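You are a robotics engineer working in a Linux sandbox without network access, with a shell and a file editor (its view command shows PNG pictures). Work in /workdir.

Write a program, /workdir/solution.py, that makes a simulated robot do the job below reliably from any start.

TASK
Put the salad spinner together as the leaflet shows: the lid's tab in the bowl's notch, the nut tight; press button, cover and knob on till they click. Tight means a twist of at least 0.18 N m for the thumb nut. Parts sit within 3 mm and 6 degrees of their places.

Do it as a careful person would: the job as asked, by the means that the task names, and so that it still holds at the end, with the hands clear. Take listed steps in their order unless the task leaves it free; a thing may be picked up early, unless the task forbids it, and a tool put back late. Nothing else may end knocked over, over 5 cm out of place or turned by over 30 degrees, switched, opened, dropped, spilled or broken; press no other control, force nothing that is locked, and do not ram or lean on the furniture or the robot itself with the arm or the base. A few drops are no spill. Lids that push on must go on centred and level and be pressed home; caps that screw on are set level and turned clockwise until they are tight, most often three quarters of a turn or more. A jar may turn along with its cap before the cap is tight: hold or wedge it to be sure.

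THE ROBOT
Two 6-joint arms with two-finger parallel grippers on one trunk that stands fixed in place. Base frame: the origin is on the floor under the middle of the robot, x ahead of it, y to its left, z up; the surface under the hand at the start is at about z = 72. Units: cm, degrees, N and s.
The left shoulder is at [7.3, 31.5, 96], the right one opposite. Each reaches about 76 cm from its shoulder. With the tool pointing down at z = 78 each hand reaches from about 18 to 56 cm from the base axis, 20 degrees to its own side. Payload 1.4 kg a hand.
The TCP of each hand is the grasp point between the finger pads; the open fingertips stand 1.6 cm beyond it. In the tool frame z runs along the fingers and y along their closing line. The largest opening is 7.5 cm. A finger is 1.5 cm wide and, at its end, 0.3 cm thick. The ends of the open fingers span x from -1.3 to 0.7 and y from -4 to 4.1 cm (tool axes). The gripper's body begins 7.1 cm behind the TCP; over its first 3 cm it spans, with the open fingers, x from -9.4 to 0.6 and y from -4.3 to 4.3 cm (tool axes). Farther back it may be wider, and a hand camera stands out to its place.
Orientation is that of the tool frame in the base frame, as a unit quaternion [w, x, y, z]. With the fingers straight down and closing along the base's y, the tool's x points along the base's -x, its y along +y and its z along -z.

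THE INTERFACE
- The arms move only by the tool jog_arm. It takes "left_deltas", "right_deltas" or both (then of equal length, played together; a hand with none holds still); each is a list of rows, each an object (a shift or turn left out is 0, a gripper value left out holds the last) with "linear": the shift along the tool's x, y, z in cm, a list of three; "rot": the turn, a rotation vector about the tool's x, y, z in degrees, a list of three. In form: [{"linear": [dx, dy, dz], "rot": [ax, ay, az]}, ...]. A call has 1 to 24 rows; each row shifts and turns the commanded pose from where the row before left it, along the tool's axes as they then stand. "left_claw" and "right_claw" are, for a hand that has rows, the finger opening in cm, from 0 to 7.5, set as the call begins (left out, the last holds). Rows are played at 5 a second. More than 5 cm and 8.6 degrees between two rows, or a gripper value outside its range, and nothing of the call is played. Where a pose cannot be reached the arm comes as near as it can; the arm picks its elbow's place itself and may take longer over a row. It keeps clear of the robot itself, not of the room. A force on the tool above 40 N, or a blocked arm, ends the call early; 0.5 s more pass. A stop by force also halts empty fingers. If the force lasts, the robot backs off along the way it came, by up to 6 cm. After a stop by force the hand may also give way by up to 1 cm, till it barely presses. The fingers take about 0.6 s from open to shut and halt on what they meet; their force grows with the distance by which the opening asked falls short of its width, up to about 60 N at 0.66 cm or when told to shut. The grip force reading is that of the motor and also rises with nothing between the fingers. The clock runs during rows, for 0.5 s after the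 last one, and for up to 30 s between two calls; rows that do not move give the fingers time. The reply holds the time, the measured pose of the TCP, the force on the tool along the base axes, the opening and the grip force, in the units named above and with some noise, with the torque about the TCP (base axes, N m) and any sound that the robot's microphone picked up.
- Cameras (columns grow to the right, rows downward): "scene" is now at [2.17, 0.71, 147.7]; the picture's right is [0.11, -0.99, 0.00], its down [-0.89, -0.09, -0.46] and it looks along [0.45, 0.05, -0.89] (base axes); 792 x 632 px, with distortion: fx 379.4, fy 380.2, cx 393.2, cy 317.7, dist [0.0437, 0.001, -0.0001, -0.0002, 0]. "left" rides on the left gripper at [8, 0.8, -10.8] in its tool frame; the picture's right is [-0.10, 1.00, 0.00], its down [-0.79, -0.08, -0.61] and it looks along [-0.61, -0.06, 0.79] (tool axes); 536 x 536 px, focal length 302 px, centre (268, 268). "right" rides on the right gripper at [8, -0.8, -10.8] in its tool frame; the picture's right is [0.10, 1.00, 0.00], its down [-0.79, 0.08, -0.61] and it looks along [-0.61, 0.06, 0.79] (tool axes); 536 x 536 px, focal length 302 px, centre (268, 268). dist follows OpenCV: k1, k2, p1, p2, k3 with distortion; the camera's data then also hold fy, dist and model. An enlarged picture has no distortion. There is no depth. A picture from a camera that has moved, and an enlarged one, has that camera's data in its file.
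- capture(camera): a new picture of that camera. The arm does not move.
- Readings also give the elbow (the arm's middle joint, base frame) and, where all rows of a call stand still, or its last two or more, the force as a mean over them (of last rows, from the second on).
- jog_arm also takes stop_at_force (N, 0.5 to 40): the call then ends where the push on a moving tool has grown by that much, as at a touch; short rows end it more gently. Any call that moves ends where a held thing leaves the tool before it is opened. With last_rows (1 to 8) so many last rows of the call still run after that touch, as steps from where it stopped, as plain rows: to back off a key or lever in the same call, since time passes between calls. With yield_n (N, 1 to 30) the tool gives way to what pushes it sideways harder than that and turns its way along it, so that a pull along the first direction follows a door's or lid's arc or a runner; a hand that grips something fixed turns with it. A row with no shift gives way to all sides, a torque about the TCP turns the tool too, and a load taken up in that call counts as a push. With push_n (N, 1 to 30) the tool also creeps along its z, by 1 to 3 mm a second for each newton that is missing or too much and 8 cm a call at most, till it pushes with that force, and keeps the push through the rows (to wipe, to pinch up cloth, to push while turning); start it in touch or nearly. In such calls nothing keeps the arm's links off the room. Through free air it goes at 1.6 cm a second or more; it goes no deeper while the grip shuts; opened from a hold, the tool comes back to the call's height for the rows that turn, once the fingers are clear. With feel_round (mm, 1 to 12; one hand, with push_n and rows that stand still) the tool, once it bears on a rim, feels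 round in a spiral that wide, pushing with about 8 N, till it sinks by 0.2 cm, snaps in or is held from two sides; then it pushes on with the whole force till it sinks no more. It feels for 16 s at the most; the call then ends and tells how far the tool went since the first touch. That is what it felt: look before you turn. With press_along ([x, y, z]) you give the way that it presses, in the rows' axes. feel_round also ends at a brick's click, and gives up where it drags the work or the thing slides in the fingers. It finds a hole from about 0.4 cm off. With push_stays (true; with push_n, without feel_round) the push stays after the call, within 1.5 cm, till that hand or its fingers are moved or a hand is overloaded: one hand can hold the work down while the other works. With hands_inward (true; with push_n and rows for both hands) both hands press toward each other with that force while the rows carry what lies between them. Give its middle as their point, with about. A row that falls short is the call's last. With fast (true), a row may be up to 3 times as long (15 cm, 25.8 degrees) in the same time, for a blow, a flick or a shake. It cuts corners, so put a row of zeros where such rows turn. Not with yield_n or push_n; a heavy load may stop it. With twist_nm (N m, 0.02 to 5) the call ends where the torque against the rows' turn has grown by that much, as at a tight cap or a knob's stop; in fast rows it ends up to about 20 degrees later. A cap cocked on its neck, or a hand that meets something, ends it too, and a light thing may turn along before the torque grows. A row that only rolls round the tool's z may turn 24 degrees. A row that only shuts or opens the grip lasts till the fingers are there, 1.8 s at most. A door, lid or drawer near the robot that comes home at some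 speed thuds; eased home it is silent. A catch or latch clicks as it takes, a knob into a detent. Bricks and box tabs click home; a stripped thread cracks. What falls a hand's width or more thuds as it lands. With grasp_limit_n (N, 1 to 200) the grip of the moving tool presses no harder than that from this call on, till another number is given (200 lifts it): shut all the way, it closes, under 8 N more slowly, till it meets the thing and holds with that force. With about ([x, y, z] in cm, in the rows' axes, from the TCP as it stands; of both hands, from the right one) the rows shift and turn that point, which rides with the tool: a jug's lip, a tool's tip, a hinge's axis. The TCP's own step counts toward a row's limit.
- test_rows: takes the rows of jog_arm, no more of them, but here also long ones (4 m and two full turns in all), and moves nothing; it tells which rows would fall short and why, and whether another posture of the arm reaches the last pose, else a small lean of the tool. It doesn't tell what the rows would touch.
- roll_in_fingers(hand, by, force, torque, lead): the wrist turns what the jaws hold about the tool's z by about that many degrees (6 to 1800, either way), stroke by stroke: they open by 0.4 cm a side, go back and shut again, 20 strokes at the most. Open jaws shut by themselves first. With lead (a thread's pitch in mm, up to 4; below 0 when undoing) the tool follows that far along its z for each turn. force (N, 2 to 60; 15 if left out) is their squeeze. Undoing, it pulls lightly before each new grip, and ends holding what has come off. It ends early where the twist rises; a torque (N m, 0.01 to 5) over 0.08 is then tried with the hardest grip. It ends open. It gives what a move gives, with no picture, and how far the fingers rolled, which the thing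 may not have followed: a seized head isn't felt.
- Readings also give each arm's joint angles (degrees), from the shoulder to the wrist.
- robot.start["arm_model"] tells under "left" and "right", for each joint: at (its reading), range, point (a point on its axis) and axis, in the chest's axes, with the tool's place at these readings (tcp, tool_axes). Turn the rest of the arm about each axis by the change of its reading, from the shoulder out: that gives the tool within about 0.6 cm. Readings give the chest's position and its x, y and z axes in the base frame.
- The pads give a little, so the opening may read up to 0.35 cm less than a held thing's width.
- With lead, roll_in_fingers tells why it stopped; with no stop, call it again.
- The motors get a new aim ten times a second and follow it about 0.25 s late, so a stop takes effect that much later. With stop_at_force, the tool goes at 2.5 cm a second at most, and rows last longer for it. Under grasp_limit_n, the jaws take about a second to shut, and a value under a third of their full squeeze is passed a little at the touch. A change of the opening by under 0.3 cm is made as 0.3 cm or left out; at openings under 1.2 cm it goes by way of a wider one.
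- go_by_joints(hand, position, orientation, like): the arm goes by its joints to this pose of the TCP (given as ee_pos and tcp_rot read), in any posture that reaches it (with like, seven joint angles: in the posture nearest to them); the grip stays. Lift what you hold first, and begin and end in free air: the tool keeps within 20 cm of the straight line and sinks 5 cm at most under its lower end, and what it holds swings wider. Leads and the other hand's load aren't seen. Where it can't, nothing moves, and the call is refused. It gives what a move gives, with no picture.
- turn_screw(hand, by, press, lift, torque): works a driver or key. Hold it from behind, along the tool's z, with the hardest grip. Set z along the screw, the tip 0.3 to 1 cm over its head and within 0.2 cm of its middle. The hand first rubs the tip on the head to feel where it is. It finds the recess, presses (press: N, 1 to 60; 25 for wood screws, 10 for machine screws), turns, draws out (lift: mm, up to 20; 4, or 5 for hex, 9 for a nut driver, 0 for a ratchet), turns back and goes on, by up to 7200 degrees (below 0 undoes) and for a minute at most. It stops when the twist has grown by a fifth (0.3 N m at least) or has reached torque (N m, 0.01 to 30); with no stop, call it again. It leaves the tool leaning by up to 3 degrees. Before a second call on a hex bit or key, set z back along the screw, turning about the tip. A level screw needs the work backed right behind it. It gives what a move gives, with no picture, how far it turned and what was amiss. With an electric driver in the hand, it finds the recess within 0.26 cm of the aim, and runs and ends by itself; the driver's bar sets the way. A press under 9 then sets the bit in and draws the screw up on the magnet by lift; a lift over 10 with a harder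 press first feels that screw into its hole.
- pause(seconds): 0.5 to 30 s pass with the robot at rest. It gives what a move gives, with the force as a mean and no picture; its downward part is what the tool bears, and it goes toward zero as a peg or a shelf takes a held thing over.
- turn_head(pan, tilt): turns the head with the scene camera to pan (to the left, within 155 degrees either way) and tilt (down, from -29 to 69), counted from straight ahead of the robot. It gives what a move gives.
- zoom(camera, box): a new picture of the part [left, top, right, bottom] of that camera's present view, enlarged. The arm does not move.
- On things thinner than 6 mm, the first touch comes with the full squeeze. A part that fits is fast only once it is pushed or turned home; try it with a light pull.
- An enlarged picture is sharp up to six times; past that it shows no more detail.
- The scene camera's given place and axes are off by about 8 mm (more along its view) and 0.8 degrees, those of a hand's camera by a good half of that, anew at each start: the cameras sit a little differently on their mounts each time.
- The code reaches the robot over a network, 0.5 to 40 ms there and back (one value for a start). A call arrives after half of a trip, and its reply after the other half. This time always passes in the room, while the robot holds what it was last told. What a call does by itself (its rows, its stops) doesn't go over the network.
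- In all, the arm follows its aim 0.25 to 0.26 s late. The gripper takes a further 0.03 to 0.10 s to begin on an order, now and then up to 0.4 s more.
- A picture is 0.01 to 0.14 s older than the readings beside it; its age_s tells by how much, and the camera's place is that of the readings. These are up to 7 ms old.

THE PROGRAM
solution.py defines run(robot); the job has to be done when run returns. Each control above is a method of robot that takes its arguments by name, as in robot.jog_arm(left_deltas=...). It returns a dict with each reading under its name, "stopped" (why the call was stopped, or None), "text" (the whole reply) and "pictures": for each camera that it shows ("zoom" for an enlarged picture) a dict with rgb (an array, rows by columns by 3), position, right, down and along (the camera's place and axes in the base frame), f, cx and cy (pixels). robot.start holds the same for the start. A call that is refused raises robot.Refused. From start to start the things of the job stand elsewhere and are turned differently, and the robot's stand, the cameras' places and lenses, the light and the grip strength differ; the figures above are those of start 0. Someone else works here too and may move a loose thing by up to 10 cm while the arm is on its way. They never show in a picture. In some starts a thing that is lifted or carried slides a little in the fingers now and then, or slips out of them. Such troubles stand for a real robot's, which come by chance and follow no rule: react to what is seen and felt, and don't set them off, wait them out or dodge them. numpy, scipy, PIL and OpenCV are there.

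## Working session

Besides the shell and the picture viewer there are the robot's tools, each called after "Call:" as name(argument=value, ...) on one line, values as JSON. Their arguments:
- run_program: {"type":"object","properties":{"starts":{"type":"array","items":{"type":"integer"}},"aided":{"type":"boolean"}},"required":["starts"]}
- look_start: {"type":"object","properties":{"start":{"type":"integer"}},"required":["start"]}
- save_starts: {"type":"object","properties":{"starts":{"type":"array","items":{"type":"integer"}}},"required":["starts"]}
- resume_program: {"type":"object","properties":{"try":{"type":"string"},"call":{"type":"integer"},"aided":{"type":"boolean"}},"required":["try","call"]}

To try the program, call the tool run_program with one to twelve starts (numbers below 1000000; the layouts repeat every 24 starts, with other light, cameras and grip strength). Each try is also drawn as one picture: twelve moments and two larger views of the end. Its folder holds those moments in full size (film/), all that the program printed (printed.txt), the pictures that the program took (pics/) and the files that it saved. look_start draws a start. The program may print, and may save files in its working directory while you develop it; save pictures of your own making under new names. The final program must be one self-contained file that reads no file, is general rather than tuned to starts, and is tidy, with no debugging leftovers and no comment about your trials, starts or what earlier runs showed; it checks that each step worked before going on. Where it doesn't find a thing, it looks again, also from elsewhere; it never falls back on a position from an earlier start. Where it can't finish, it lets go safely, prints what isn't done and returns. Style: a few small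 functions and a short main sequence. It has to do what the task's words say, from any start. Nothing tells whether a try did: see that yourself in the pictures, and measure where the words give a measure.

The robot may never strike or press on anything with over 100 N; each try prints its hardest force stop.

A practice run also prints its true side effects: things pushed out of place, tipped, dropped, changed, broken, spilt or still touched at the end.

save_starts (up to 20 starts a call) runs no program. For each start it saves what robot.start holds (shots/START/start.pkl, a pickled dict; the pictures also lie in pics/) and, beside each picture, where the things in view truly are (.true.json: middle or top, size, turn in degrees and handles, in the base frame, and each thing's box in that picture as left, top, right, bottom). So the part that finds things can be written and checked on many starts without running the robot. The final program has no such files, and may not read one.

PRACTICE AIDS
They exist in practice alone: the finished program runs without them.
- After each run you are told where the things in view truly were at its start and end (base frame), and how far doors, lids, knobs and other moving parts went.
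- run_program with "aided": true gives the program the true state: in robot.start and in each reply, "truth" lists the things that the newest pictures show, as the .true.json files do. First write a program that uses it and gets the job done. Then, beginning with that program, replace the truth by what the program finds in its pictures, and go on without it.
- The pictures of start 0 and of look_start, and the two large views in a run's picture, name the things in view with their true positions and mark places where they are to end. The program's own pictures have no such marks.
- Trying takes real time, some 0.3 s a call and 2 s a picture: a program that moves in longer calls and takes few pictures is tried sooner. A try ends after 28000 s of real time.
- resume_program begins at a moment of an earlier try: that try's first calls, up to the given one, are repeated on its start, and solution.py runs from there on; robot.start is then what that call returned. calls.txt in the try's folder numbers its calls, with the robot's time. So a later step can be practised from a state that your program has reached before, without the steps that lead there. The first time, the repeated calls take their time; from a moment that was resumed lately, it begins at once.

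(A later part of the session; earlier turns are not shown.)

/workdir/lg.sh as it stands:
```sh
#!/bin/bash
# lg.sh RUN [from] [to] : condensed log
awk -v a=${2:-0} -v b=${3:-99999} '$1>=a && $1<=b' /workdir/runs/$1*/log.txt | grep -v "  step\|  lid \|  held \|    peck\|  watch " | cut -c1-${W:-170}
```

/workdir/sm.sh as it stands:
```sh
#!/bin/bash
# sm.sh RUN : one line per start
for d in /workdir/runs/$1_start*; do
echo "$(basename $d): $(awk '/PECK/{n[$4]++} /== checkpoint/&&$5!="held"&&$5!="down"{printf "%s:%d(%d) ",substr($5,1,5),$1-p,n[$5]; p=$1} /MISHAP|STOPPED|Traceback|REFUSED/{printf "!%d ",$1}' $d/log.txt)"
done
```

Call:
run_program(starts=[142,143,144,145,146,147,148,149,150,151,152,153])

```text
start 142: the program ran to its end; ended at 1377 s after 1065 calls; force stops 0; side effects: none; picture: runs/061_start142/film.png
truly, at the start (base frame, cm): spinner basket middle [56.9, -17.5, 76.5], turned -90.0 degrees; drive plate middle [56.9, -37.5, 75.2], turned -90.0 degrees; spinner lid middle [57.6, 24.5, 76.0], turned -89.0 degrees; bearing bush middle [43.8, 45.5, 73.1], turned 41.0 degrees; small gear middle [40.7, 24.4, 73.6], turned 81.0 degrees; large gear middle [39.5, 31.2, 74.6], turned -169.0 degrees; crank arm middle [41.6, -26.6, 74.1], turned -90.0 degrees; brake button middle [43.3, 38.7, 74.0], turned -104.0 degrees; gear cover middle [37.7, -15.7, 74.4], turned -138.0 degrees; thumb nut middle [36.8, -34.0, 73.2], turned 147.0 degrees; left drying board middle [53.3, 29.5, 72.4], turned -89.0 degrees; spinner bowl middle [55.0, 3.0, 76.9], turned -90.0 degrees; right drying board middle [52.4, -27.5, 72.4], turned -90.0 degrees
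truly, at the end (base frame, cm): spinner basket middle [54.9, 2.8, 76.6], turned -66.0 degrees; drive plate middle [54.9, 2.7, 82.1], turned -61.0 degrees; spinner lid middle [54.6, 2.8, 84.4], turned -91.0 degrees; bearing bush middle [54.8, 2.7, 82.3], turned -72.0 degrees; small gear middle [54.9, 2.7, 83.9], turned 37.0 degrees; large gear middle [54.8, -0.7, 84.8], turned 174.0 degrees; crank arm middle [54.6, -3.3, 87.0], turned -94.0 degrees; brake button middle [54.8, 8.8, 83.5], turned -153.0 degrees; gear cover middle [54.8, 0.7, 83.8], turned -91.0 degrees; thumb nut middle [54.7, -0.7, 87.3], turned -157.0 degrees; crank knob middle [54.4, -6.2, 88.3], turned -168.0 degrees
The spinner is together.
real time 1662 s, cpu 172 s, calls 1065

start 143: the program ran to its end; ended at 1580 s after 1246 calls; force stops 0; side effects: none; picture: runs/061_start143/film.png
truly, at the start (base frame, cm): spinner basket middle [56.1, -18.6, 76.5], turned -89.0 degrees; drive plate middle [60.9, -41.1, 75.2], turned -176.0 degrees; spinner lid middle [56.7, 26.2, 76.0], turned -101.0 degrees; bearing bush middle [35.6, 21.7, 73.1], turned 179.0 degrees; small gear middle [43.5, 26.6, 73.6], turned -52.0 degrees; large gear middle [38.2, 38.6, 74.3], turned 143.0 degrees; crank arm middle [40.3, -33.0, 74.1], turned 44.0 degrees; brake button middle [47.7, 41.0, 74.0], turned -3.0 degrees; gear cover middle [38.7, 2.5, 73.6], turned 74.0 degrees; thumb nut middle [37.7, -42.3, 73.5], turned 153.0 degrees; crank knob middle [55.3, 44.5, 74.0], turned 7.0 degrees; spinner bowl middle [55.0, 3.0, 76.9], turned -90.0 degrees; left drying board middle [53.4, 31.9, 72.4], turned -101.0 degrees; right drying board middle [51.8, -28.7, 72.4], turned -89.0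 degrees
truly, at the end (base frame, cm): spinner basket middle [54.8, 2.8, 76.6], turned -59.0 degrees; drive plate middle [54.8, 2.8, 82.1], turned -121.0 degrees; spinner lid middle [54.5, 2.8, 84.4], turned -92.0 degrees; bearing bush middle [54.7, 2.8, 82.3], turned 130.0 degrees; small gear middle [54.8, 2.8, 83.9], turned -113.0 degrees; large gear middle [54.6, -0.7, 84.8], turned 81.0 degrees; crank arm middle [54.1, -3.2, 87.0], turned -103.0 degrees; brake button middle [54.9, 8.8, 83.5], turned -37.0 degrees; gear cover middle [54.7, 0.7, 83.8], turned -93.0 degrees; thumb nut middle [54.6, -0.7, 87.3], turned -172.0 degrees; crank knob middle [53.5, -6.0, 88.3], turned -159.0 degrees
The knob: it is not where it was. Trying again.
The spinner is together.
real time 1857 s, cpu 201 s, calls 1246

start 144: the program ran to its end; ended at 1319 s after 1044 calls; force stops 0; side effects: none; picture: runs/061_start144/film.png
truly, at the start (base frame, cm): spinner basket middle [58.3, -13.8, 76.5], turned -86.0 degrees; drive plate middle [57.7, -37.7, 75.2], turned 83.0 degrees; spinner lid middle [56.3, 30.5, 76.0], turned -94.0 degrees; bearing bush middle [38.3, 24.3, 73.5], turned 130.0 degrees; small gear middle [44.7, 45.8, 73.6], turned -143.0 degrees; large gear middle [38.6, 40.0, 74.6], turned -15.0 degrees; crank arm middle [37.7, -18.5, 73.8], turned -67.0 degrees; brake button middle [31.4, 53.2, 73.2], turned 22.0 degrees; gear cover middle [39.3, 8.0, 73.6], turned -76.0 degrees; thumb nut middle [41.1, -39.5, 73.5], turned -150.0 degrees; crank knob middle [57.4, 45.3, 74.0], turned 139.0 degrees; left drying board middle [52.4, 35.8, 72.4], turned -94.0 degrees; spinner bowl middle [55.0, 8.0, 76.9], turned -90.0 degrees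; right drying board middle [54.5, -24.1, 72.4], turned -86.0 degrees
truly, at the end (base frame, cm): spinner basket middle [55.0, 7.8, 76.6], turned -70.0 degrees; spinner lid middle [54.7, 7.9, 84.4], turned -92.0 degrees; bearing bush middle [55.0, 7.8, 82.3], turned 92.0 degrees; small gear middle [55.0, 7.8, 83.9], turned -146.0 degrees; large gear middle [54.9, 4.4, 84.8], turned -96.0 degrees; crank arm middle [54.5, 1.8, 87.0], turned -99.0 degrees; brake button middle [55.1, 13.9, 83.5], turned 10.0 degrees; gear cover middle [54.8, 5.8, 83.8], turned -92.0 degrees; thumb nut middle [54.8, 4.4, 87.3], turned -167.0 degrees; crank knob middle [54.0, -1.0, 88.2], turned 2.0 degrees
The spinner is together.
real time 1697 s, cpu 165 s, calls 1044

start 145: the program ran to its end; ended at 1357 s after 1049 calls; force stops 0; side effects: none; picture: runs/061_start145/film.png
truly, at the start (base frame, cm): spinner basket middle [55.0, -19.8, 76.5], turned -90.0 degrees; drive plate middle [61.4, -40.7, 75.2], turned 12.0 degrees; spinner lid middle [56.0, 27.3, 76.0], turned -91.0 degrees; bearing bush middle [40.0, 21.3, 73.5], turned 5.0 degrees; small gear middle [39.4, 28.9, 73.6], turned 3.0 degrees; large gear middle [37.4, 36.5, 74.6], turned 102.0 degrees; crank arm middle [38.7, -26.1, 74.1], turned 97.0 degrees; brake button middle [40.1, 47.1, 74.0], turned 83.0 degrees; gear cover middle [35.4, -2.0, 73.6], turned -58.0 degrees; thumb nut middle [36.6, -39.2, 73.5], turned 119.0 degrees; spinner bowl middle [55.0, 3.0, 76.9], turned -90.0 degrees; left drying board middle [51.8, 32.4, 72.4], turned -91.0 degrees; right drying board middle [50.6, -29.8, 72.4], turned -90.0 degrees
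truly, at the end (base frame, cm): spinner basket middle [54.7, 2.8, 76.6], turned -57.0 degrees; drive plate middle [54.7, 2.8, 82.1], turned 60.0 degrees; spinner lid middle [54.4, 2.8, 84.4], turned -90.0 degrees; bearing bush middle [54.7, 2.8, 82.3], turned -48.0 degrees; small gear middle [54.7, 2.8, 83.9], turned -35.0 degrees; large gear middle [54.7, -0.7, 84.8], turned 93.0 degrees; crank arm middle [54.7, -3.3, 87.0], turned -89.0 degrees; brake button middle [54.6, 8.8, 83.5], turned 23.0 degrees; gear cover middle [54.6, 0.7, 83.8], turned -90.0 degrees; thumb nut middle [54.6, -0.7, 87.3], turned 108.0 degrees; crank knob middle [54.8, -6.2, 88.2], turned -68.0 degrees
The spinner is together.
real time 1681 s, cpu 171 s, calls 1049

start 146: the program ran to its end; ended at 1618 s after 1217 calls; force stops 0; side effects: none; picture: runs/061_start146/film.png
truly, at the start (base frame, cm): spinner basket middle [55.1, -19.3, 76.5], turned -89.0 degrees; drive plate middle [60.6, -42.5, 75.2], turned -135.0 degrees; spinner lid middle [58.3, 26.8, 76.0], turned -87.0 degrees; bearing bush middle [38.2, 30.0, 73.1], turned -29.0 degrees; small gear middle [38.5, 20.0, 73.3], turned -87.0 degrees; large gear middle [37.1, 45.7, 74.3], turned 8.0 degrees; crank arm middle [40.4, -25.5, 74.1], turned 146.0 degrees; brake button middle [43.8, 44.2, 74.0], turned -34.0 degrees; gear cover middle [35.9, 7.0, 73.6], turned 134.0 degrees; thumb nut middle [37.4, -43.0, 73.5], turned -26.0 degrees; crank knob middle [51.5, 39.9, 74.0], turned 47.0 degrees; left drying board middle [53.8, 31.5, 72.4], turned -87.0 degrees; spinner bowl middle [55.0, 3.0, 76.9], turned -90.0 degrees; right drying board middle [50.8, -29.4, 72.4], turned -89.0 degrees
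truly, at the end (base frame, cm): spinner basket middle [54.3, 2.5, 76.6], turned -64.0 degrees; drive plate middle [54.3, 2.5, 82.1], turned -94.0 degrees; spinner lid middle [54.2, 2.5, 84.4], turned -94.0 degrees; bearing bush middle [54.3, 2.5, 82.3], turned -82.0 degrees; small gear middle [54.3, 2.5, 83.9], turned -89.0 degrees; large gear middle [54.1, -1.0, 84.8], turned -93.0 degrees; crank arm middle [54.1, -3.6, 87.0], turned -90.0 degrees; brake button middle [54.8, 8.5, 83.5], turned -81.0 degrees; gear cover middle [54.2, 0.5, 83.8], turned -94.0 degrees; thumb nut middle [54.1, -0.9, 87.3], turned -19.0 degrees; crank knob middle [54.1, -6.5, 88.3], turned 132.0 degrees
The knob: the left arm stopped in row 7 (left hand): the held thing left the tool; the commanded pose is now the measured one. Trying again.
The spinner is together.
real time 1870 s, cpu 213 s, calls 1217

start 147: the program ran to its end; ended at 1429 s after 1115 calls; force stops 0; side effects: none; picture: runs/061_start147/film.png
truly, at the start (base frame, cm): spinner basket middle [55.9, -24.8, 76.5], turned -88.0 degrees; drive plate middle [58.2, -47.4, 75.2], turned 20.0 degrees; spinner lid middle [56.7, 22.6, 76.0], turned -87.0 degrees; bearing bush middle [46.0, 42.2, 73.5], turned 64.0 degrees; small gear middle [36.2, 34.1, 73.3], turned 135.0 degrees; large gear middle [40.4, 21.7, 74.6], turned 24.0 degrees; crank arm middle [38.6, -36.1, 74.1], turned 81.0 degrees; brake button middle [37.3, 42.1, 73.2], turned 145.0 degrees; gear cover middle [36.8, -2.8, 73.6], turned 122.0 degrees; thumb nut middle [40.3, -52.9, 73.5], turned 15.0 degrees; crank knob middle [57.7, 39.3, 74.0], turned 115.0 degrees; left drying board middle [53.1, 28.0, 72.4], turned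 -81.0 degrees; spinner bowl middle [55.0, -2.0, 76.9], turned -90.0 degrees; right drying board middle [51.8, -34.9, 72.4], turned -88.0 degrees
truly, at the end (base frame, cm): spinner basket middle [54.7, -2.3, 76.6], turned -62.0 degrees; spinner lid middle [54.4, -2.4, 84.4], turned -92.0 degrees; bearing bush middle [54.6, -2.4, 82.3], turned -6.0 degrees; small gear middle [54.7, -2.4, 83.9], turned 51.0 degrees; large gear middle [54.6, -5.9, 84.8], turned 3.0 degrees; crank arm middle [54.8, -8.5, 87.0], turned -84.0 degrees; brake button middle [54.8, 3.6, 83.5], turned 95.0 degrees; gear cover middle [54.6, -4.4, 83.8], turned -92.0 degrees; thumb nut middle [54.5, -5.8, 87.3], turned 60.0 degrees; crank knob middle [55.1, -11.3, 88.3], turned -49.0 degrees
The spinner is together.
real time 1754 s, cpu 183 s, calls 1115

start 148: the program ran to its end; ended at 1291 s after 994 calls; force stops 0; side effects: none; picture: runs/061_start148/film.png
truly, at the start (base frame, cm): spinner basket middle [58.4, -29.1, 76.5], turned -92.0 degrees; drive plate middle [61.3, -51.0, 75.2], turned 43.0 degrees; spinner lid middle [57.1, 18.5, 76.0], turned -83.0 degrees; bearing bush middle [40.5, 11.3, 73.5], turned -11.0 degrees; small gear middle [38.9, 30.7, 73.6], turned 14.0 degrees; large gear middle [38.7, 21.7, 74.6], turned -100.0 degrees; crank arm middle [38.0, -33.9, 73.8], turned -88.0 degrees; brake button middle [46.0, 33.9, 74.0], turned 62.0 degrees; gear cover middle [43.0, -23.2, 74.4], turned -6.0 degrees; thumb nut middle [36.8, -56.2, 72.7], turned -163.0 degrees; crank knob middle [55.9, 37.3, 74.0], turned 167.0 degrees; left drying board middle [52.2, 22.9, 72.4], turned -83.0 degrees; spinner bowl middle [55.0, -7.0, 76.9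], turned -90.0 degrees; right drying board middle [53.5, -38.9, 72.4], turned -92.0 degrees
truly, at the end (base frame, cm): spinner basket middle [54.3, -7.4, 76.6], turned -70.0 degrees; spinner lid middle [54.1, -7.5, 84.4], turned -93.0 degrees; bearing bush middle [54.3, -7.5, 82.3], turned -55.0 degrees; small gear middle [54.3, -7.5, 83.9], turned -11.0 degrees; large gear middle [54.2, -11.0, 84.8], turned -176.0 degrees; crank arm middle [54.5, -13.5, 87.0], turned -82.0 degrees; brake button middle [54.6, -1.5, 83.5], turned 14.0 degrees; gear cover middle [54.2, -9.5, 83.8], turned -93.0 degrees; thumb nut middle [54.1, -10.9, 87.3], turned -138.0 degrees; crank knob middle [54.9, -16.4, 88.2], turned -169.0 degrees; right drying board middle [53.5, -38.9, 72.4], turned -92.0 degrees
The spinner is together.
real time 1638 s, cpu 162 s, calls 994

start 149: the program ran to its end; ended at 1453 s after 1126 calls; force stops 0; side effects: none; picture: runs/061_start149/film.png
truly, at the start (base frame, cm): spinner basket middle [57.0, -18.0, 76.5], turned -90.0 degrees; drive plate middle [55.4, -42.8, 75.2], turned 14.0 degrees; spinner lid middle [56.8, 25.5, 76.0], turned -90.0 degrees; bearing bush middle [37.0, 25.0, 73.2], turned -50.0 degrees; small gear middle [40.2, 46.6, 73.3], turned -159.0 degrees; large gear middle [36.5, 36.7, 74.3], turned -46.0 degrees; crank arm middle [37.0, -44.4, 73.9], turned 75.0 degrees; brake button middle [57.5, 48.5, 73.2], turned 22.0 degrees; gear cover middle [37.4, 2.7, 73.6], turned -53.0 degrees; thumb nut middle [41.2, -30.9, 73.5], turned -124.0 degrees; crank knob middle [57.8, 43.4, 74.0], turned 15.0 degrees; left drying board middle [52.5, 30.5, 72.4], turned -90.0 degrees; spinner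 bowl middle [55.0, 3.0, 76.9], turned -90.0 degrees; right drying board middle [52.5, -28.0, 72.4], turned -90.0 degrees
truly, at the end (base frame, cm): spinner basket middle [54.9, 2.8, 76.6], turned -63.0 degrees; drive plate middle [54.9, 2.7, 82.1], turned 59.0 degrees; spinner lid middle [54.6, 2.8, 84.4], turned -91.0 degrees; bearing bush middle [54.9, 2.8, 82.3], turned -87.0 degrees; small gear middle [54.9, 2.8, 83.9], turned 65.0 degrees; large gear middle [54.8, -0.7, 84.8], turned -97.0 degrees; crank arm middle [54.3, -3.2, 87.0], turned -101.0 degrees; brake button middle [54.9, 8.8, 83.5], turned -25.0 degrees; gear cover middle [54.8, 0.8, 83.8], turned -91.0 degrees; thumb nut middle [54.8, -0.7, 87.3], turned -66.0 degrees; crank knob middle [53.8, -6.1, 88.3], turned -70.0 degrees
The nut: it is not where it was. Trying again.
The spinner is together.
real time 1800 s, cpu 188 s, calls 1126

start 150: the program ran to its end; ended at 1458 s after 1196 calls; force stops 0; side effects: none; picture: runs/061_start150/film.png
truly, at the start (base frame, cm): spinner basket middle [57.4, -23.9, 76.5], turned -87.0 degrees; drive plate middle [58.6, -45.8, 75.2], turned -112.0 degrees; spinner lid middle [56.8, 20.5, 76.0], turned -90.0 degrees; bearing bush middle [42.6, 14.8, 73.5], turned -133.0 degrees; small gear middle [45.0, 41.7, 73.3], turned -172.0 degrees; large gear middle [36.2, 31.1, 74.3], turned -15.0 degrees; crank arm middle [41.3, -38.0, 74.1], turned -18.0 degrees; brake button middle [45.5, 36.1, 74.0], turned 99.0 degrees; gear cover middle [35.8, -20.0, 74.2], turned -34.0 degrees; thumb nut middle [37.1, -44.7, 72.7], turned 158.0 degrees; crank knob middle [50.5, 33.6, 74.0], turned 77.0 degrees; right drying board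 middle [53.5, -34.2, 72.4], turned -87.0 degrees; left drying board middle [52.5, 25.5, 72.4], turned -90.0 degrees
truly, at the end (base frame, cm): spinner basket middle [54.8, -2.2, 76.6], turned -73.0 degrees; spinner lid middle [54.6, -2.2, 84.4], turned -92.0 degrees; bearing bush middle [54.8, -2.2, 82.3], turned -156.0 degrees; small gear middle [54.8, -2.1, 83.9], turned 115.0 degrees; large gear middle [54.8, -5.7, 84.8], turned -88.0 degrees; crank arm middle [55.0, -8.2, 87.0], turned -85.0 degrees; brake button middle [55.0, 3.8, 83.5], turned 49.0 degrees; gear cover middle [54.8, -4.2, 83.8], turned -92.0 degrees; thumb nut middle [54.7, -5.6, 87.3], turned -163.0 degrees; crank knob middle [55.3, -11.1, 88.3], turned -41.0 degrees
The small gear: it is not where it was. Trying again.
The cover: the right arm stopped (right hand): the arm was blocked; the commanded pose is now the measured one. Trying again.
The spinner is together.
real time 1816 s, cpu 180 s, calls 1196

start 151: the program ran to its end; ended at 1433 s after 1119 calls; force stops 0; side effects: none; picture: runs/061_start151/film.png
truly, at the start (base frame, cm): spinner basket middle [57.0, -33.0, 76.5], turned -90.0 degrees; drive plate middle [54.3, -53.4, 75.2], turned 2.0 degrees; spinner lid middle [58.0, 15.7, 76.0], turned -88.0 degrees; bearing bush middle [41.0, 6.0, 73.5], turned -76.0 degrees; small gear middle [44.1, 13.1, 73.6], turned -85.0 degrees; large gear middle [42.3, 22.7, 74.6], turned -88.0 degrees; crank arm middle [40.1, -38.0, 74.1], turned -49.0 degrees; brake button middle [45.5, 31.6, 74.0], turned -86.0 degrees; gear cover middle [35.1, -24.9, 74.0], turned 51.0 degrees; thumb nut middle [37.1, -55.6, 73.3], turned -63.0 degrees; crank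 knob middle [64.2, 29.9, 74.0], turned -133.0 degrees; right drying board middle [52.5, -43.0, 72.4], turned -90.0 degrees; left drying board middle [53.6, 20.6, 72.4], turned -88.0 degrees
truly, at the end (base frame, cm): spinner basket middle [54.5, -12.4, 76.6], turned -62.0 degrees; spinner lid middle [54.3, -12.5, 84.4], turned -91.0 degrees; bearing bush middle [54.5, -12.5, 82.3], turned -133.0 degrees; small gear middle [54.5, -12.5, 83.9], turned -122.0 degrees; large gear middle [54.5, -16.0, 84.8], turned -85.0 degrees; crank arm middle [54.8, -18.6, 87.0], turned -84.0 degrees; brake button middle [54.6, -6.5, 83.5], turned -131.0 degrees; gear cover middle [54.5, -14.6, 83.8], turned -91.0 degrees; thumb nut middle [54.4, -16.0, 87.3], turned -66.0 degrees; crank knob middle [55.1, -21.5, 88.3], turned -163.0 degrees; right drying board middle [52.5, -43.0, 72.4], turned -90.0 degrees
The spinner is together.
real time 1804 s, cpu 173 s, calls 1119

start 152: the program ran to its end; ended at 1494 s after 1125 calls; force stops 0; side effects: none; picture: runs/061_start152/film.png
truly, at the start (base frame, cm): spinner basket middle [57.0, -33.0, 76.5], turned -88.0 degrees; drive plate middle [66.6, -57.0, 75.2], turned 60.0 degrees; spinner lid middle [61.2, 9.8, 76.0], turned -2.0 degrees; bearing bush middle [41.2, 22.3, 73.5], turned 117.0 degrees; small gear middle [40.0, 4.8, 73.6], turned 166.0 degrees; large gear middle [39.4, 29.2, 74.6], turned 74.0 degrees; crank arm middle [37.8, -41.2, 74.1], turned -40.0 degrees; brake button middle [46.7, 24.8, 74.0], turned -72.0 degrees; gear cover middle [37.3, -13.5, 73.6], turned -62.0 degrees; thumb nut middle [40.2, -57.6, 73.5], turned -137.0 degrees; crank knob middle [63.7, 23.8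, 74.0], turned 144.0 degrees; left drying board middle [52.5, 15.5, 72.4], turned -90.0 degrees; spinner bowl middle [55.0, -12.0, 76.9], turned -90.0 degrees; right drying board middle [52.9, -43.2, 72.4], turned -88.0 degrees
truly, at the end (base frame, cm): spinner basket middle [54.5, -12.2, 76.6], turned -68.0 degrees; spinner lid middle [54.2, -12.3, 84.4], turned -93.0 degrees; bearing bush middle [54.5, -12.3, 82.3], turned 66.0 degrees; small gear middle [54.6, -12.2, 83.9], turned 119.0 degrees; large gear middle [54.3, -15.8, 84.8], turned -9.0 degrees; crank arm middle [53.7, -18.3, 87.0], turned -104.0 degrees; brake button middle [54.8, -6.3, 83.5], turned -104.0 degrees; gear cover middle [54.3, -14.4, 83.8], turned -93.0 degrees; thumb nut middle [54.2, -15.8, 87.3], turned -100.0 degrees; crank knob middle [53.0, -21.1, 88.3], turned -153.0 degrees; right drying board middle [52.9, -43.2, 72.4], turned -88.0 degrees
The lid: the left arm stopped (left hand): the held thing left the tool; the commanded pose is now the measured one. Trying again.
The crank: the right arm stopped (right hand): the held thing left the tool; the commanded pose is now the measured one. Trying again.
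The spinner is together.
real time 1806 s, cpu 187 s, calls 1125

start 153: the program ran to its end; ended at 1395 s after 1097 calls; force stops 0; side effects: none; picture: runs/061_start153/film.png
truly, at the start (base frame, cm): spinner basket middle [60.4, -14.8, 76.5], turned -91.0 degrees; drive plate middle [63.3, -37.0, 75.2], turned 72.0 degrees; spinner lid middle [57.4, 30.5, 76.0], turned -87.0 degrees; bearing bush middle [39.1, 23.3, 73.5], turned -177.0 degrees; small gear middle [44.1, 51.0, 73.3], turned -127.0 degrees; large gear middle [36.9, 46.4, 74.4], turned -20.0 degrees; crank arm middle [38.7, -41.0, 74.1], turned 64.0 degrees; brake button middle [43.7, 29.3, 74.0], turned 161.0 degrees; gear cover middle [37.6, 12.6, 73.6], turned -73.0 degrees; thumb nut middle [41.5, -33.1, 73.5], turned -89.0 degrees; left drying board middle [52.9, 35.3, 72.4], turned -87.0 degrees; right drying board middle [52.1, -24.4, 72.4], turned -89.0 degrees; spinner bowl middle [55.0, 8.0, 76.9], turned -90.0 degrees
truly, at the end (base frame, cm): spinner basket middle [54.8, 7.9, 76.6], turned -57.0 degrees; drive plate middle [54.8, 8.0, 82.1], turned 122.0 degrees; spinner lid middle [54.5, 7.8, 84.4], turned -88.0 degrees; bearing bush middle [54.7, 7.9, 82.3], turned 156.0 degrees; small gear middle [54.8, 8.0, 83.9], turned 130.0 degrees; large gear middle [54.9, 4.4, 84.8], turned -96.0 degrees; crank arm middle [54.5, 1.9, 87.0], turned -100.0 degrees; brake button middle [54.6, 13.8, 83.5], turned 146.0 degrees; gear cover middle [54.8, 5.8, 83.8], turned -89.0 degrees; thumb nut middle [54.8, 4.4, 87.3], turned -73.0 degrees; crank knob middle [54.0, -1.0, 88.3], turned 127.0 degrees
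The spinner is together.
real time 1767 s, cpu 170 s, calls 1097
```

```bash
cd /workdir && ./sm.sh 061 2>&1 | head -60; ls runs/061_start142 | head -30; for s in runs/061_start*; do echo $s $(grep -h 'turn ' $s/log*.txt 2>/dev/null | tail -2 | tr -s ' ' | tr '\n' ';'); done
```

```text
061_start142: surve:65(0) baske:52(2) drive:54(2) lid:54(2) bush:55(2) small:45(1) large:58(2) butto:46(1) cover:119(4) crank:59(2) nut:82(1) tight:289(0) knob:87(1) 
061_start143: surve:66(0) baske:55(2) drive:52(2) lid:55(2) bush:91(2) small:43(1) large:55(2) butto:49(1) cover:223(10) crank:97(2) nut:53(1) tight:306(0) !1156 knob:101(1) 
061_start144: surve:64(0) baske:63(4) drive:51(2) lid:50(2) bush:55(2) small:53(1) large:71(3) butto:54(1) cover:81(4) crank:52(2) nut:48(1) tight:313(0) knob:89(1) 
061_start145: surve:64(0) baske:48(2) drive:47(2) lid:49(2) bush:53(2) small:51(1) large:58(2) butto:50(1) cover:109(5) crank:93(2) nut:46(1) tight:288(0) knob:93(1) 
061_start146: surve:68(0) baske:54(2) drive:63(2) lid:52(2) bush:91(2) small:47(1) large:57(2) butto:56(1) cover:140(5) crank:94(2) nut:48(1) tight:293(0) !1121 knob:154(1) 
061_start147: surve:65(0) baske:57(2) drive:48(2) lid:50(2) bush:57(3) small:90(1) large:59(2) butto:51(1) cover:105(6) crank:96(2) nut:51(1) tight:297(0) knob:89(1) 
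061_start148: surve:64(0) baske:49(2) drive:51(2) lid:49(2) bush:57(2) small:47(1) large:60(2) butto:46(1) cover:102(5) crank:51(2) nut:48(1) tight:281(0) knob:89(1) 
061_start149: surve:65(0) baske:56(2) drive:53(2) lid:58(2) bush:103(2) small:43(1) large:58(2) butto:51(1) cover:84(4) crank:97(2) !678 nut:66(1) tight:302(0) knob:90(1) 
061_start150: surve:65(0) baske:50(2) drive:48(2) lid:50(2) bush:55(2) !278 small:60(1) large:74(3) butto:49(1) !551 cover:271(14) crank:53(2) nut:48(1) tight:287(0) knob:86(1) 
061_start151: surve:65(0) baske:55(2) drive:50(2) lid:62(2) bush:57(2) small:47(1) large:55(2) butto:53(1) cover:127(6) crank:50(2) nut:85(1) tight:322(0) knob:91(1) 
061_start152: surve:64(0) baske:54(2) drive:54(2) !193 lid:89(2) bush:57(2) small:44(1) large:92(2) butto:55(1) cover:131(4) !659 crank:77(2) nut:45(1) tight:272(0) knob:91(1) 
061_start153: surve:63(0) baske:59(2) drive:54(2) lid:52(2) bush:56(2) small:44(1) large:54(2) butto:51(1) cover:80(4) crank:90(2) nut:45(1) tight:360(0) knob:89(1) 
calls.txt
ck_basket.pkl
ck_bush.pkl
ck_button.pkl
ck_cover.pkl
ck_crank.pkl
ck_down_basket.pkl
ck_down_bush.pkl
ck_down_button.pkl
ck_down_cover.pkl
ck_down_crank.pkl
ck_down_drive_plate.pkl
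ck_down_knob.pkl
ck_down_large_gear.pkl
ck_down_lid.pkl
ck_down_nut.pkl
ck_down_small_gear.pkl
ck_drive_plate.pkl
ck_held_basket.pkl
ck_held_bush.pkl
ck_held_button.pkl
ck_held_cover.pkl
ck_held_crank.pkl
ck_held_drive_plate.pkl
ck_held_knob.pkl
ck_held_large_gear.pkl
ck_held_lid.pkl
ck_held_nut.pkl
ck_held_small_gear.pkl
ck_knob.pkl
runs/061_start142 955 1220 turn -11.40 2.44 M 0.40; 956 1221 turn -15.00 2.44 M 0.45;
runs/061_start143 1122 1384 turn 35.90 2.42 M 0.41;1123 1385 turn 33.20 2.42 M 0.45;
runs/061_start144 932 1161 turn -5.80 2.41 M 0.42; 933 1162 turn -9.70 2.41 M 0.49;
runs/061_start145 933 1194 turn 7.60 2.40 M 0.37; 934 1194 turn 3.90 2.40 M 0.43;
runs/061_start146 1040 1356 turn 15.60 2.39 M 0.36;1041 1356 turn 11.50 2.39 M 0.47;
runs/061_start147 1003 1268 turn -33.20 2.38 M 0.15;1004 1268 turn -34.90 2.38 M 0.44;
runs/061_start148 884 1132 turn -26.10 2.46 M 0.30; 885 1132 turn -29.30 2.46 M 0.57;
runs/061_start149 1013 1289 turn 10.60 2.39 M 0.40;1014 1290 turn 7.00 2.39 M 0.49;
runs/061_start150 1087 1298 turn -17.80 2.41 M 0.40;1088 1299 turn -21.40 2.37 M 0.47;
runs/061_start151 1008 1267 turn 46.89 2.47 M 0.30;1009 1268 turn 43.50 2.47 M 0.44;
runs/061_start152 1014 1327 turn -17.50 2.48 M 0.42;1015 1327 turn -21.60 2.48 M 0.50;
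runs/061_start153 985 1235 turn 27.10 2.47 M 0.42; 986 1236 turn 24.40 2.47 M 0.52;
```

View /workdir/runs/061_start152/film.png

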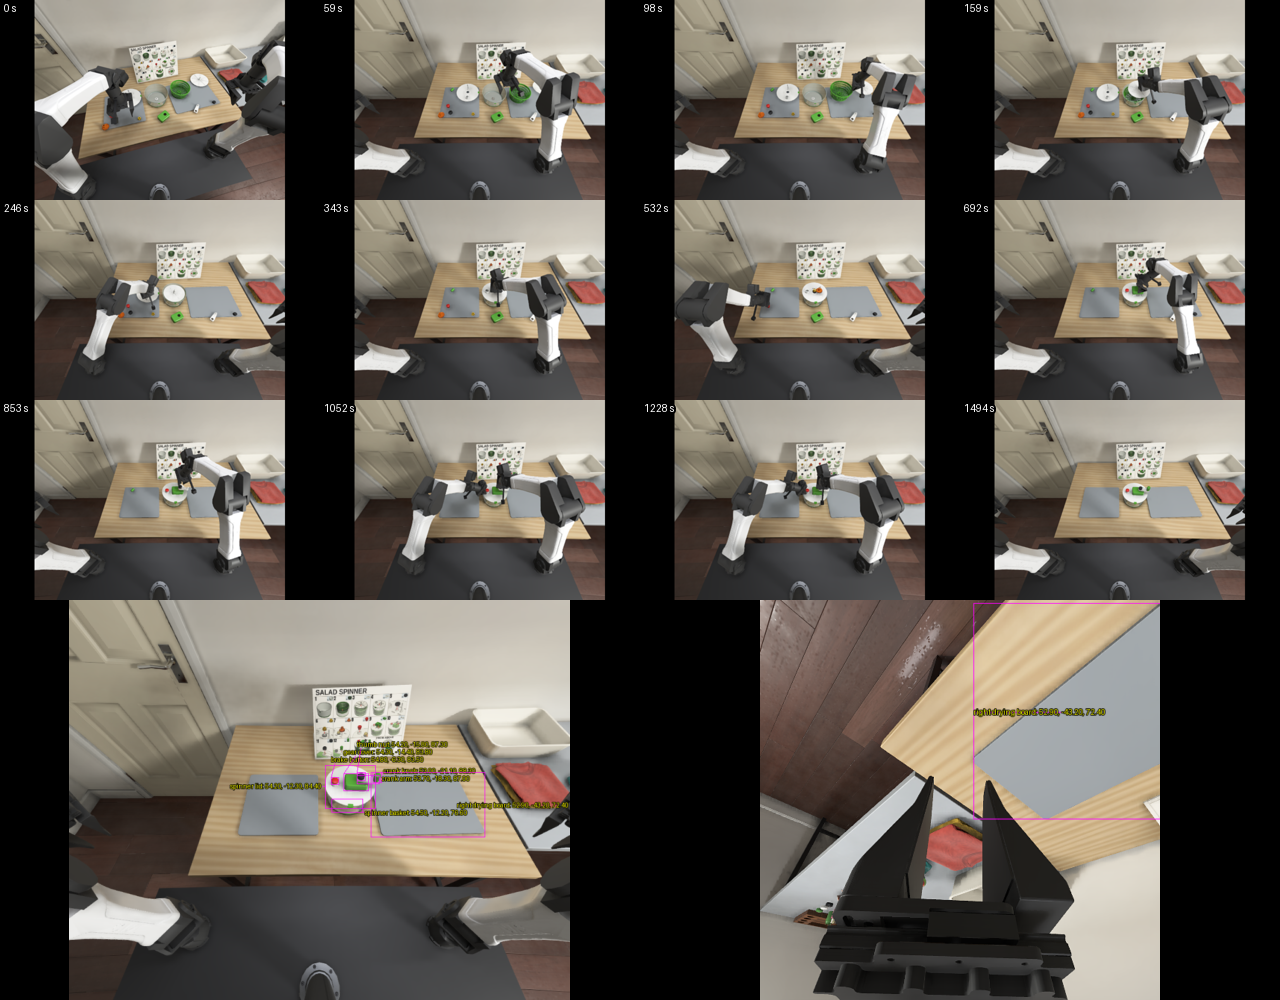

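```bash
cd /workdir && ls runs/061_start147 | grep -v ck_; W=200 ./lg.sh 061_start147 960 1030 | grep -v 'step' | tail -60
```

```text
calls.txt
film
film.png
log.txt
moves.pkl
pics
printed.txt
solution.py
v0008_find_basket.jpg
v0010_find_drive_plate.jpg
v0012_find_lid.jpg
v0014_find_bowl.jpg
v0016_find_cover.jpg
v0018_find_crank.jpg
v0019_find_crank.jpg
v0021_find_large_gear.jpg
v0023_find_knob.jpg
v0025_find_button.jpg
v0027_find_bush.jpg
v0029_find_small_gear.jpg
v0031_find_nut.jpg
v0035_lens.jpg
v0036_bowl.jpg
v0039_lens.jpg
v0040_bowl.jpg
v0043_lens.jpg
v0044_bowl.jpg
v0052_lens.jpg
v0053_bowl.jpg
v0056_lens.jpg
v0057_bowl.jpg
v0060_lens.jpg
v0061_bowl.jpg
v0067_refind_basket.jpg
v0071_sight_basket.jpg
v0075_sight_basket.jpg
v0079_sight_basket.jpg
v0088_watch_basket.jpg
v0092_watch_basket.jpg
v0096_watch_basket.jpg
v0101_watch_basket.jpg
v0103_watch_basket.jpg
v0105_watch_basket.jpg
v0107_watch_basket.jpg
v0109_watch_basket.jpg
v0112_watch_basket.jpg
v0114_watch_basket.jpg
v0122_inspect_basket.jpg
v0124_refind_drive_plate.jpg
v0128_sight_drive_plate.jpg
v0132_sight_drive_plate.jpg
v0135_sight_drive_plate.jpg
v0143_watch_drive_plate.jpg
v0146_watch_drive_plate.jpg
v0151_watch_drive_plate.jpg
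v0153_watch_drive_plate.jpg
v0157_watch_drive_plate.jpg
v0162_watch_drive_plate.jpg
v0170_inspect_drive_plate.jpg
v0172_refind_lid.jpg
v0177_sight_lid.jpg
v0181_sight_lid.jpg
v0184_sight_lid.jpg
v0194_watch_lid.jpg
v0198_watch_lid.jpg
v0201_watch_lid.jpg
v0203_watch_lid.jpg
v0207_watch_lid.jpg
v0212_watch_lid.jpg
v0220_inspect_lid.jpg
v0222_refind_bush.jpg
v0226_sight_bush.jpg
v0230_sight_bush.jpg
v0233_sight_bush.jpg
v0239_load_bush.jpg
v0243_held_bush.jpg
v0246_held_bush.jpg
v0250_held_bush.jpg
v0253_held_bush.jpg
v0256_held_bush.jpg
v0258_held_bush.jpg
v0260_held_bush.jpg
v0264_held_bush.jpg
v0269_held_bush.jpg
v0274_inspect_bush.jpg
v0279_refind_small_gear.jpg
v0284_sight_small_gear.jpg
v0288_sight_small_gear.jpg
v0291_sight_small_gear.jpg
v0300_load_small_gear.jpg
v0318_refind_small_gear.jpg
v0323_sight_small_gear.jpg
v0327_sight_small_gear.jpg
v0332_sight_small_gear.jpg
v0338_load_small_gear.jpg
v0342_held_small_gear.jpg
v0345_held_small_gear.jpg
v0347_held_small_gear.jpg
v0349_held_small_gear.jpg
v0351_held_small_gear.jpg
v0353_held_small_gear.jpg
v0357_held_small_gear.jpg
v0359_held_small_gear.jpg
v0364_inspect_small_gear.jpg
v0369_refind_large_gear.jpg
v0374_sight_large_gear.jpg
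v0378_sight_large_gear.jpg
v0383_sight_large_gear.jpg
v0390_load_large_gear.jpg
v0393_held_large_gear.jpg
v0396_held_large_gear.jpg
v0398_held_large_gear.jpg
v0400_held_large_gear.jpg
v0404_held_large_gear.jpg
v0407_held_large_gear.jpg
v0409_held_large_gear.jpg
v0413_held_large_gear.jpg
v0418_held_large_gear.jpg
v0423_inspect_large_gear.jpg
v0428_refind_button.jpg
v0432_sight_button.jpg
v0436_sight_button.jpg
v0439_sight_button.jpg
v0445_load_button.jpg
v0449_held_button.jpg
v0452_held_button.jpg
v0454_held_button.jpg
v0459_held_button.jpg
v0464_held_button.jpg
v0474_inspect_button.jpg
v0479_refind_cover.jpg
v0485_sight_cover.jpg
v0489_sight_cover.jpg
v0492_sight_cover.jpg
v0498_load_cover.jpg
v0504_held_cover.jpg
v0509_held_cover.jpg
v0511_held_cover.jpg
v0515_held_cover.jpg
v0518_held_cover.jpg
v0522_held_cover.jpg
v0524_held_cover.jpg
v0527_held_cover.jpg
v0529_held_cover.jpg
v0531_held_cover.jpg
v0534_held_cover.jpg
v0536_held_cover.jpg
v0538_held_cover.jpg
v0540_held_cover.jpg
v0542_held_cover.jpg
v0544_held_cover.jpg
v0547_held_cover.jpg
v0549_held_cover.jpg
v0551_held_cover.jpg
v0553_held_cover.jpg
v0555_held_cover.jpg
v0557_held_cover.jpg
v0561_held_cover.jpg
v0566_held_cover.jpg
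v0579_inspect_cover.jpg
v0584_refind_crank.jpg
v0589_sight_crank.jpg
v0593_sight_crank.jpg
v0596_sight_crank.jpg
v0603_load_crank.jpg
v0624_refind_crank.jpg
v0629_sight_crank.jpg
v0633_sight_crank.jpg
v0637_sight_crank.jpg
v0643_load_crank.jpg
v0647_held_crank.jpg
v0649_held_crank.jpg
v0651_held_crank.jpg
v0656_held_crank.jpg
v0658_held_crank.jpg
v0662_held_crank.jpg
v0665_held_crank.jpg
v0670_held_crank.jpg
v0675_inspect_crank.jpg
v0680_refind_nut.jpg
v0684_sight_nut.jpg
v0688_sight_nut.jpg
v0691_sight_nut.jpg
v0699_load_nut.jpg
v0703_held_nut.jpg
v0706_held_nut.jpg
v0708_held_nut.jpg
v0710_held_nut.jpg
v0716_held_nut.jpg
v0721_held_nut.jpg
v0726_inspect_nut.jpg
v0752_nut.jpg
v0757_nut.jpg
v0769_nut.jpg
v0780_nut.jpg
v0791_nut.jpg
v0801_nut.jpg
v0813_nut.jpg
v0825_nut.jpg
v0833_nut.jpg
v0844_nut.jpg
v0855_nut.jpg
v0866_nut.jpg
v0877_nut.jpg
v0888_nut.jpg
v0900_nut.jpg
v0913_nut.jpg
v0924_nut.jpg
v0935_nut.jpg
v0946_nut.jpg
v0956_nut.jpg
v0966_nut.jpg
v0976_nut.jpg
v0986_nut.jpg
v0996_nut.jpg
v1023_nut.jpg
v1028_refind_knob.jpg
v1033_sight_knob.jpg
v1037_sight_knob.jpg
v1041_sight_knob.jpg
v1047_load_knob.jpg
v1064_refind_knob.jpg
v1069_sight_knob.jpg
v1073_sight_knob.jpg
v1076_sight_knob.jpg
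v1082_load_knob.jpg
v1086_held_knob.jpg
v1089_held_knob.jpg
v1091_held_knob.jpg
v1093_held_knob.jpg
v1098_held_knob.jpg
v1100_held_knob.jpg
v1112_inspect_knob.jpg
views.pkl
 966 1198   nut 0.81 [-0.01  0.01 -0.02] height 0.12
 967 1199      at 30 [ 0.09 -0.03 -0.14] shim [0.5  0.34 0.21]
 976 1217   nut 0.75 [-0.05 -0.02 -0.04] height 0.08
 977 1218      at 30 [ 0.12 -0.01 -0.05] shim [0.55 0.35 0.21]
 986 1236   nut 0.78 [-0.   -0.03 -0.04] height 0.04
 987 1237      at 30 [ 0.09 -0.14 -0.16] shim [0.55 0.38 0.21]
 996 1254   nut 0.80 [-0.03 -0.02 -0.02] height 0.02
 997 1256      at 30 [ 0.14 -0.11 -0.03] shim [0.57 0.4  0.21]
1001 1266    REPLY jog_arm ['stopped in row 5 (right hand): the torque grew by the amount asked; the commanded pose is now the measured one']
1003 1268      turn -33.20 2.38 M 0.15
1004 1268      turn -34.90 2.38 M 0.44
1017 1290   track lid 0.82 [-0.33 -0.28 -0.01 -0.15 -0.08 -3.14]
1017 1290   crank 0.87 (54.99 -5.71 85.85 t0.1 y-82.9) [0.04 0.11 0.16]
1023 1303   nut 0.85 [ 0.11  0.14 -0.08] height -0.06
1026 1312 == checkpoint tight real 1660 cpu 163
1027 1312   track lid 0.81 [-0.01  0.    0.   -0.16 -0.02 -0.03]
1027 1312   crank 0.86 (55.06 -5.71 85.78 t0.3 y-82.8) [0.05 0.04 0.34]
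1028 1312   refind knob 0.82 (59.10 40.59 73.66 t87.0 y-148.5)
1028 1312   swivel False 0 0 (55.05 -2.23 82.29 t0.0 y-89.2)
1029 1312   plan knob left to (33.14 25.46 72.89 t5.0 y150.0) cost 1.96 q [   8.86   47.67   12.59 -103.3    11.83   26.48] [-11.79  68.15 -17.81 -11.99   1.94  -3.58] grip [-1.12 -0.3   2.08]
```

```bash
cd /workdir && for s in runs/061_start* runs/060_start*; do echo $s $(grep -h ' turn ' $s/log*.txt 2>/dev/null | tail -9 | awk '{printf "%s:%s ", $4, $7}') '|' $(grep -h ' nut .*height' $s/log*.txt | tail -4 | awk '{printf "%s ", $NF}'); done
```

```text
runs/061_start142 -8.50:0.19 -11.40:0.40 -15.00:0.45 | -0.03 -0.08 -0.11 -0.02
runs/061_start143 41.00:0.07 40.40:0.28 38.60:0.36 35.90:0.41 33.20:0.45 | 0.15 0.09 0.05 0.01
runs/061_start144 2.90:-0.10 1.70:0.31 -1.70:0.34 -5.80:0.42 -9.70:0.49 | 0.07 0.06 0.00 -0.08
runs/061_start145 12.00:-0.11 11.30:0.33 7.60:0.37 3.90:0.43 | 0.05 0.02 0.00 -0.06
runs/061_start146 20.10:-0.11 19.20:0.32 15.60:0.36 11.50:0.47 | 0.14 0.09 0.05 -0.09
runs/061_start147 -33.20:0.15 -34.90:0.44 | 0.08 0.04 0.02 -0.06
runs/061_start148 -26.10:0.30 -29.30:0.57 | 0.08 0.06 0.01 -0.04
runs/061_start149 21.60:0.36 18.60:0.36 14.40:0.32 10.60:0.40 7.00:0.49 | 0.16 0.11 0.10 -0.03
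runs/061_start150 -6.30:0.29 -9.90:0.33 -13.70:0.32 -17.80:0.40 -21.40:0.47 | 0.01 -0.00 -0.04 -0.08
runs/061_start151 56.50:0.24 53.40:0.25 50.29:0.27 46.89:0.30 43.50:0.44 | -0.06 -0.09 -0.12 -0.07
runs/061_start152 -14.70:0.17 -17.50:0.42 -21.60:0.50 | 0.09 0.07 0.03 -0.05
runs/061_start153 -26.40:0.12 -27.10:0.33 27.70:0.01 27.10:0.42 24.40:0.52 | 0.03 0.02 -0.01 -0.06
runs/060_start130 -11.70:0.06 -13.70:0.28 -17.70:0.40 -21.70:0.46 | 0.03 -0.03 -0.05 -0.02
runs/060_start131 3.20:0.09 0.80:0.31 -2.80:0.39 -6.60:0.47 | 0.12 0.07 0.03 -0.04
runs/060_start132 32.40:0.06 31.80:0.42 29.60:0.45 | 0.03 0.04 -0.00 -0.08
runs/060_start133 -26.10:0.12 -28.60:0.29 -33.10:0.28 41.11:0.15 40.30:0.57 | 0.12 0.07 0.02 -0.05
runs/060_start134 -10.20:0.07 -11.90:0.47 | 0.11 0.06 0.03 -0.05
runs/060_start135 -19.20:0.18 -21.70:0.38 79.50:0.24 77.90:0.38 76.00:0.42 73.70:0.44 | -0.04 -0.03 -0.04 -0.04
runs/060_start136 0.30:0.28 -2.90:0.37 -6.61:0.35 -10.70:0.42 -14.00:0.49 | 0.21 0.19 0.16 -0.06
runs/060_start137 32.20:0.11 29.89:0.31 26.50:0.42 22.50:0.47 | 0.18 0.15 0.09 -0.08
runs/060_start138 56.21:0.02 55.80:0.42 53.89:0.48 | 0.16 0.12 0.04 -0.07
runs/060_start139 57.81:0.02 57.40:0.29 55.00:0.34 53.00:0.35 50.20:0.40 47.30:0.42 44.50:0.46 | 0.10 0.06 0.00 -0.04
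runs/060_start140 -17.60:0.32 -20.80:0.31 -24.80:0.48 | 0.11 0.09 0.08 -0.09
runs/060_start141 20.60:0.24 18.50:0.35 14.80:0.45 | 0.04 0.01 -0.03 -0.04
```

```bash
cd /workdir && cat src/debug.py | head -130; grep -n "TIP" src/kin.py src/models.py | head
```

```text
import pickle, time, base64, os, traceback
np.set_printoptions(precision=2, suppress=True, linewidth=220)
DBG = dict(level=LEVEL_VALUE, t=0.0, calls=0, views=[], moves=[], robot=None, t0=time.time(), stop=STOP_VALUE, log=open('log.txt', 'w'))


def dbg(*args, level=1):
    if level <= DBG['level']:
        print('%4d %4.0f' % (DBG['calls'], DBG['t']), *[('%.2f' % a if isinstance(a, float) else a) for a in args], flush=True, file=DBG['log'])


def dbg_pose(T):
    return '(%.2f %.2f %.2f t%.1f y%.1f)' % (*T[:3, 3], tilt(T), yaw_of(T))


def dbg_reply(arm, reply):
    DBG['moves'].append(dict(call=DBG['calls'], side=arm.side, aim=inverse(arm.side, arm.aim), q=arm.q, load=arm.load and arm.load.name,
                             **{k[len(arm.side) + 1:]: v for k, v in reply.items() if k.startswith(arm.side + '_')}))


def dbg_view(name, view, items, blockers=(), only=True):
    if not only:
        return
    small = view.rgb[:, :, ::-1].copy()
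    for n, (sh, T) in enumerate(items):
        P, _ = outline(view, sh, T, [x for m, x in enumerate(items) if m != n] + list(blockers), 350)
        for u in view.project(apply(T, P))[0]:
            cv2.circle(small, (int(u[0] * 16), int(u[1] * 16)), 12, [(255, 0, 0), (255, 0, 255), (255, 255, 0), (0, 0, 255)][n % 4], -1, cv2.LINE_AA, 4)
    text = '%d %s' % (DBG['calls'], name)
    cv2.putText(small, text, (3, 18), 0, 0.6, (0, 0, 0), 3); cv2.putText(small, text, (3, 18), 0, 0.6, (255, 255, 255), 1)
    cv2.imwrite('v%04d_%s.jpg' % (DBG['calls'], name.split(':')[0].replace(' ', '_')), small, [1, 80])
    names = {id(s): n for n, s in SHAPES.items()}
    DBG['views'].append(dict(call=DBG['calls'], name=name, camera=view.camera, f=view.f, centre=view.centre, items=[(names.get(id(s)), T) for s, T in items],
                             blockers=[(names.get(id(s)), T) for s, T in blockers], arms=[(a.pose, a.opening, a.q) for a in DBG['job'].arms]))


def dbg_truth(*names):
    found = ['%s %s t%s y%s' % (t['name'].split()[-1], t['centre'], t.get('tilt'), t.get('yaw')) for t in DBG['robot'].last.get('truth', []) if any(n in t['name'] for n in names)]
    if found:
        dbg('   TRUTH', ' | '.join(found))


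class DbgRobot:
    def __init__(self, robot, start=None):
        self._r, self.start, self.Refused, self.last = robot, start or robot.start, robot.Refused, robot.start

    def __getattr__(self, name):
        f = getattr(self._r, name)

        def call(**kw):
            DBG['calls'] += 1
            r = self.last = f(**kw)
            DBG['t'] = r.get('t', DBG['t'])
            known = ('t:', 'left_', 'right_', 'chest', 'head pan', 'truth')
            extra = [l[:200] for l in r['text'].splitlines() if l.strip() and not l.startswith(known) and not any(w in l for w in ('joints allow', 'stops so far', 'of its own'))]
            if extra:
                dbg('   REPLY', name, extra)
            return r
        return call


def dbg_checkpoint(job, name, move=None):
    start = dict(DBG['robot'].start)
    start['pictures'] = {k: {**v, 'rgb': v['rgb'].shape} for k, v in start['pictures'].items()}
    start.pop('truth', None); start.pop('arm_model', None); start['text'] = ''
    simple = lambda o: {k: v for k, v in vars(o).items() if k not in ('robot', 'camera', 'reply', 'move', 'load') and isinstance(v, (np.ndarray, float, int, bool, str, type(None)))}
    state = dict(start=start, calls=DBG['calls'], head=(job.head.pose, job.head.camera.f, job.head.camera.centre, job.head.camera.size), arms=[simple(a) for a in job.arms],
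                 parts={n: dict(pose=p.pose, placed=p.placed, fast=p.fast, tight=p.tight) for n, p in job.parts.items()}, name=name, facing=job.facing,
                 move=move and (move.arm.load.name, move.arm.side, move.grip, move.width, move.goal, move.start, move.home))
    pickle.dump(state, open('ck_%s.pkl' % name.replace(' ', '_'), 'wb'))
    dbg('== checkpoint', name, 'real %.0f' % (time.time() - DBG['t0']), 'cpu %.0f' % time.process_time())
    if name.replace(' ', '_') == DBG['stop']:
        raise KeyboardInterrupt


def dbg_begin(job):
    DBG['job'] = job


def dbg_main(run_job):
    def run(robot):
        try:
            if RESUME_VALUE:
                state = pickle.loads(base64.b64decode(RESUME_VALUE))
                start = state['start']
                start['pictures'] = {k: {**v, 'rgb': np.zeros(v['rgb'], np.uint8)} for k, v in start['pictures'].items()}
                r = DBG['robot'] = DbgRobot(robot, start)
                DBG['calls'] = state['calls']
                job = Scene(r)
                job.head = Head.__new__(Head)
                job.head.camera = Camera(r, 'scene', start['pictures']['scene'])
                job.head.pose, job.head.camera.f, job.head.camera.centre, job.head.camera.size = state['head']
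                for a, s in zip(job.arms, state['arms']):
                    vars(a).update(s)
                for n, s in state['parts'].items():
                    vars(job.parts[n]).update(s)
                DBG['job'] = job
                job.bowl.placed = True
                job.facing = state.get('facing', -89.0)
                job.move = None
                if state.get('move'):
                    n, side, grip, width, goal, start, home = state['move']
                    arm = job.arms[side == 'right']
                    arm.load, job.move = job.parts[n], Move(0, arm, grip, width, start, goal, home)
                    arm.move = job.move
                    if 'experiment' not in globals():
                        put(job, arm.load, job.move) if home else lay(job, arm, goal)
                        job.park(arm)
                        dbg_checkpoint(job, n)
                (experiment if 'experiment' in globals() else assemble)(job)
            else:
                DBG['robot'] = DbgRobot(robot)
                run_job(DBG['robot'])
        except KeyboardInterrupt:
            print('stopped early')
        except Exception:
            print(traceback.format_exc()[-300:]); dbg(traceback.format_exc())
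        finally:
            pickle.dump(DBG['views'], open('views.pkl', 'wb'))
            pickle.dump(DBG['moves'], open('moves.pkl', 'wb'))
            print('real time %.0f s, cpu %.0f s, calls %d' % (time.time() - DBG['t0'], time.process_time(), DBG['calls']))
    return run


run = dbg_main(run)
src/models.py:5:TIP = np.array([0.2, 0, 1.44])
```

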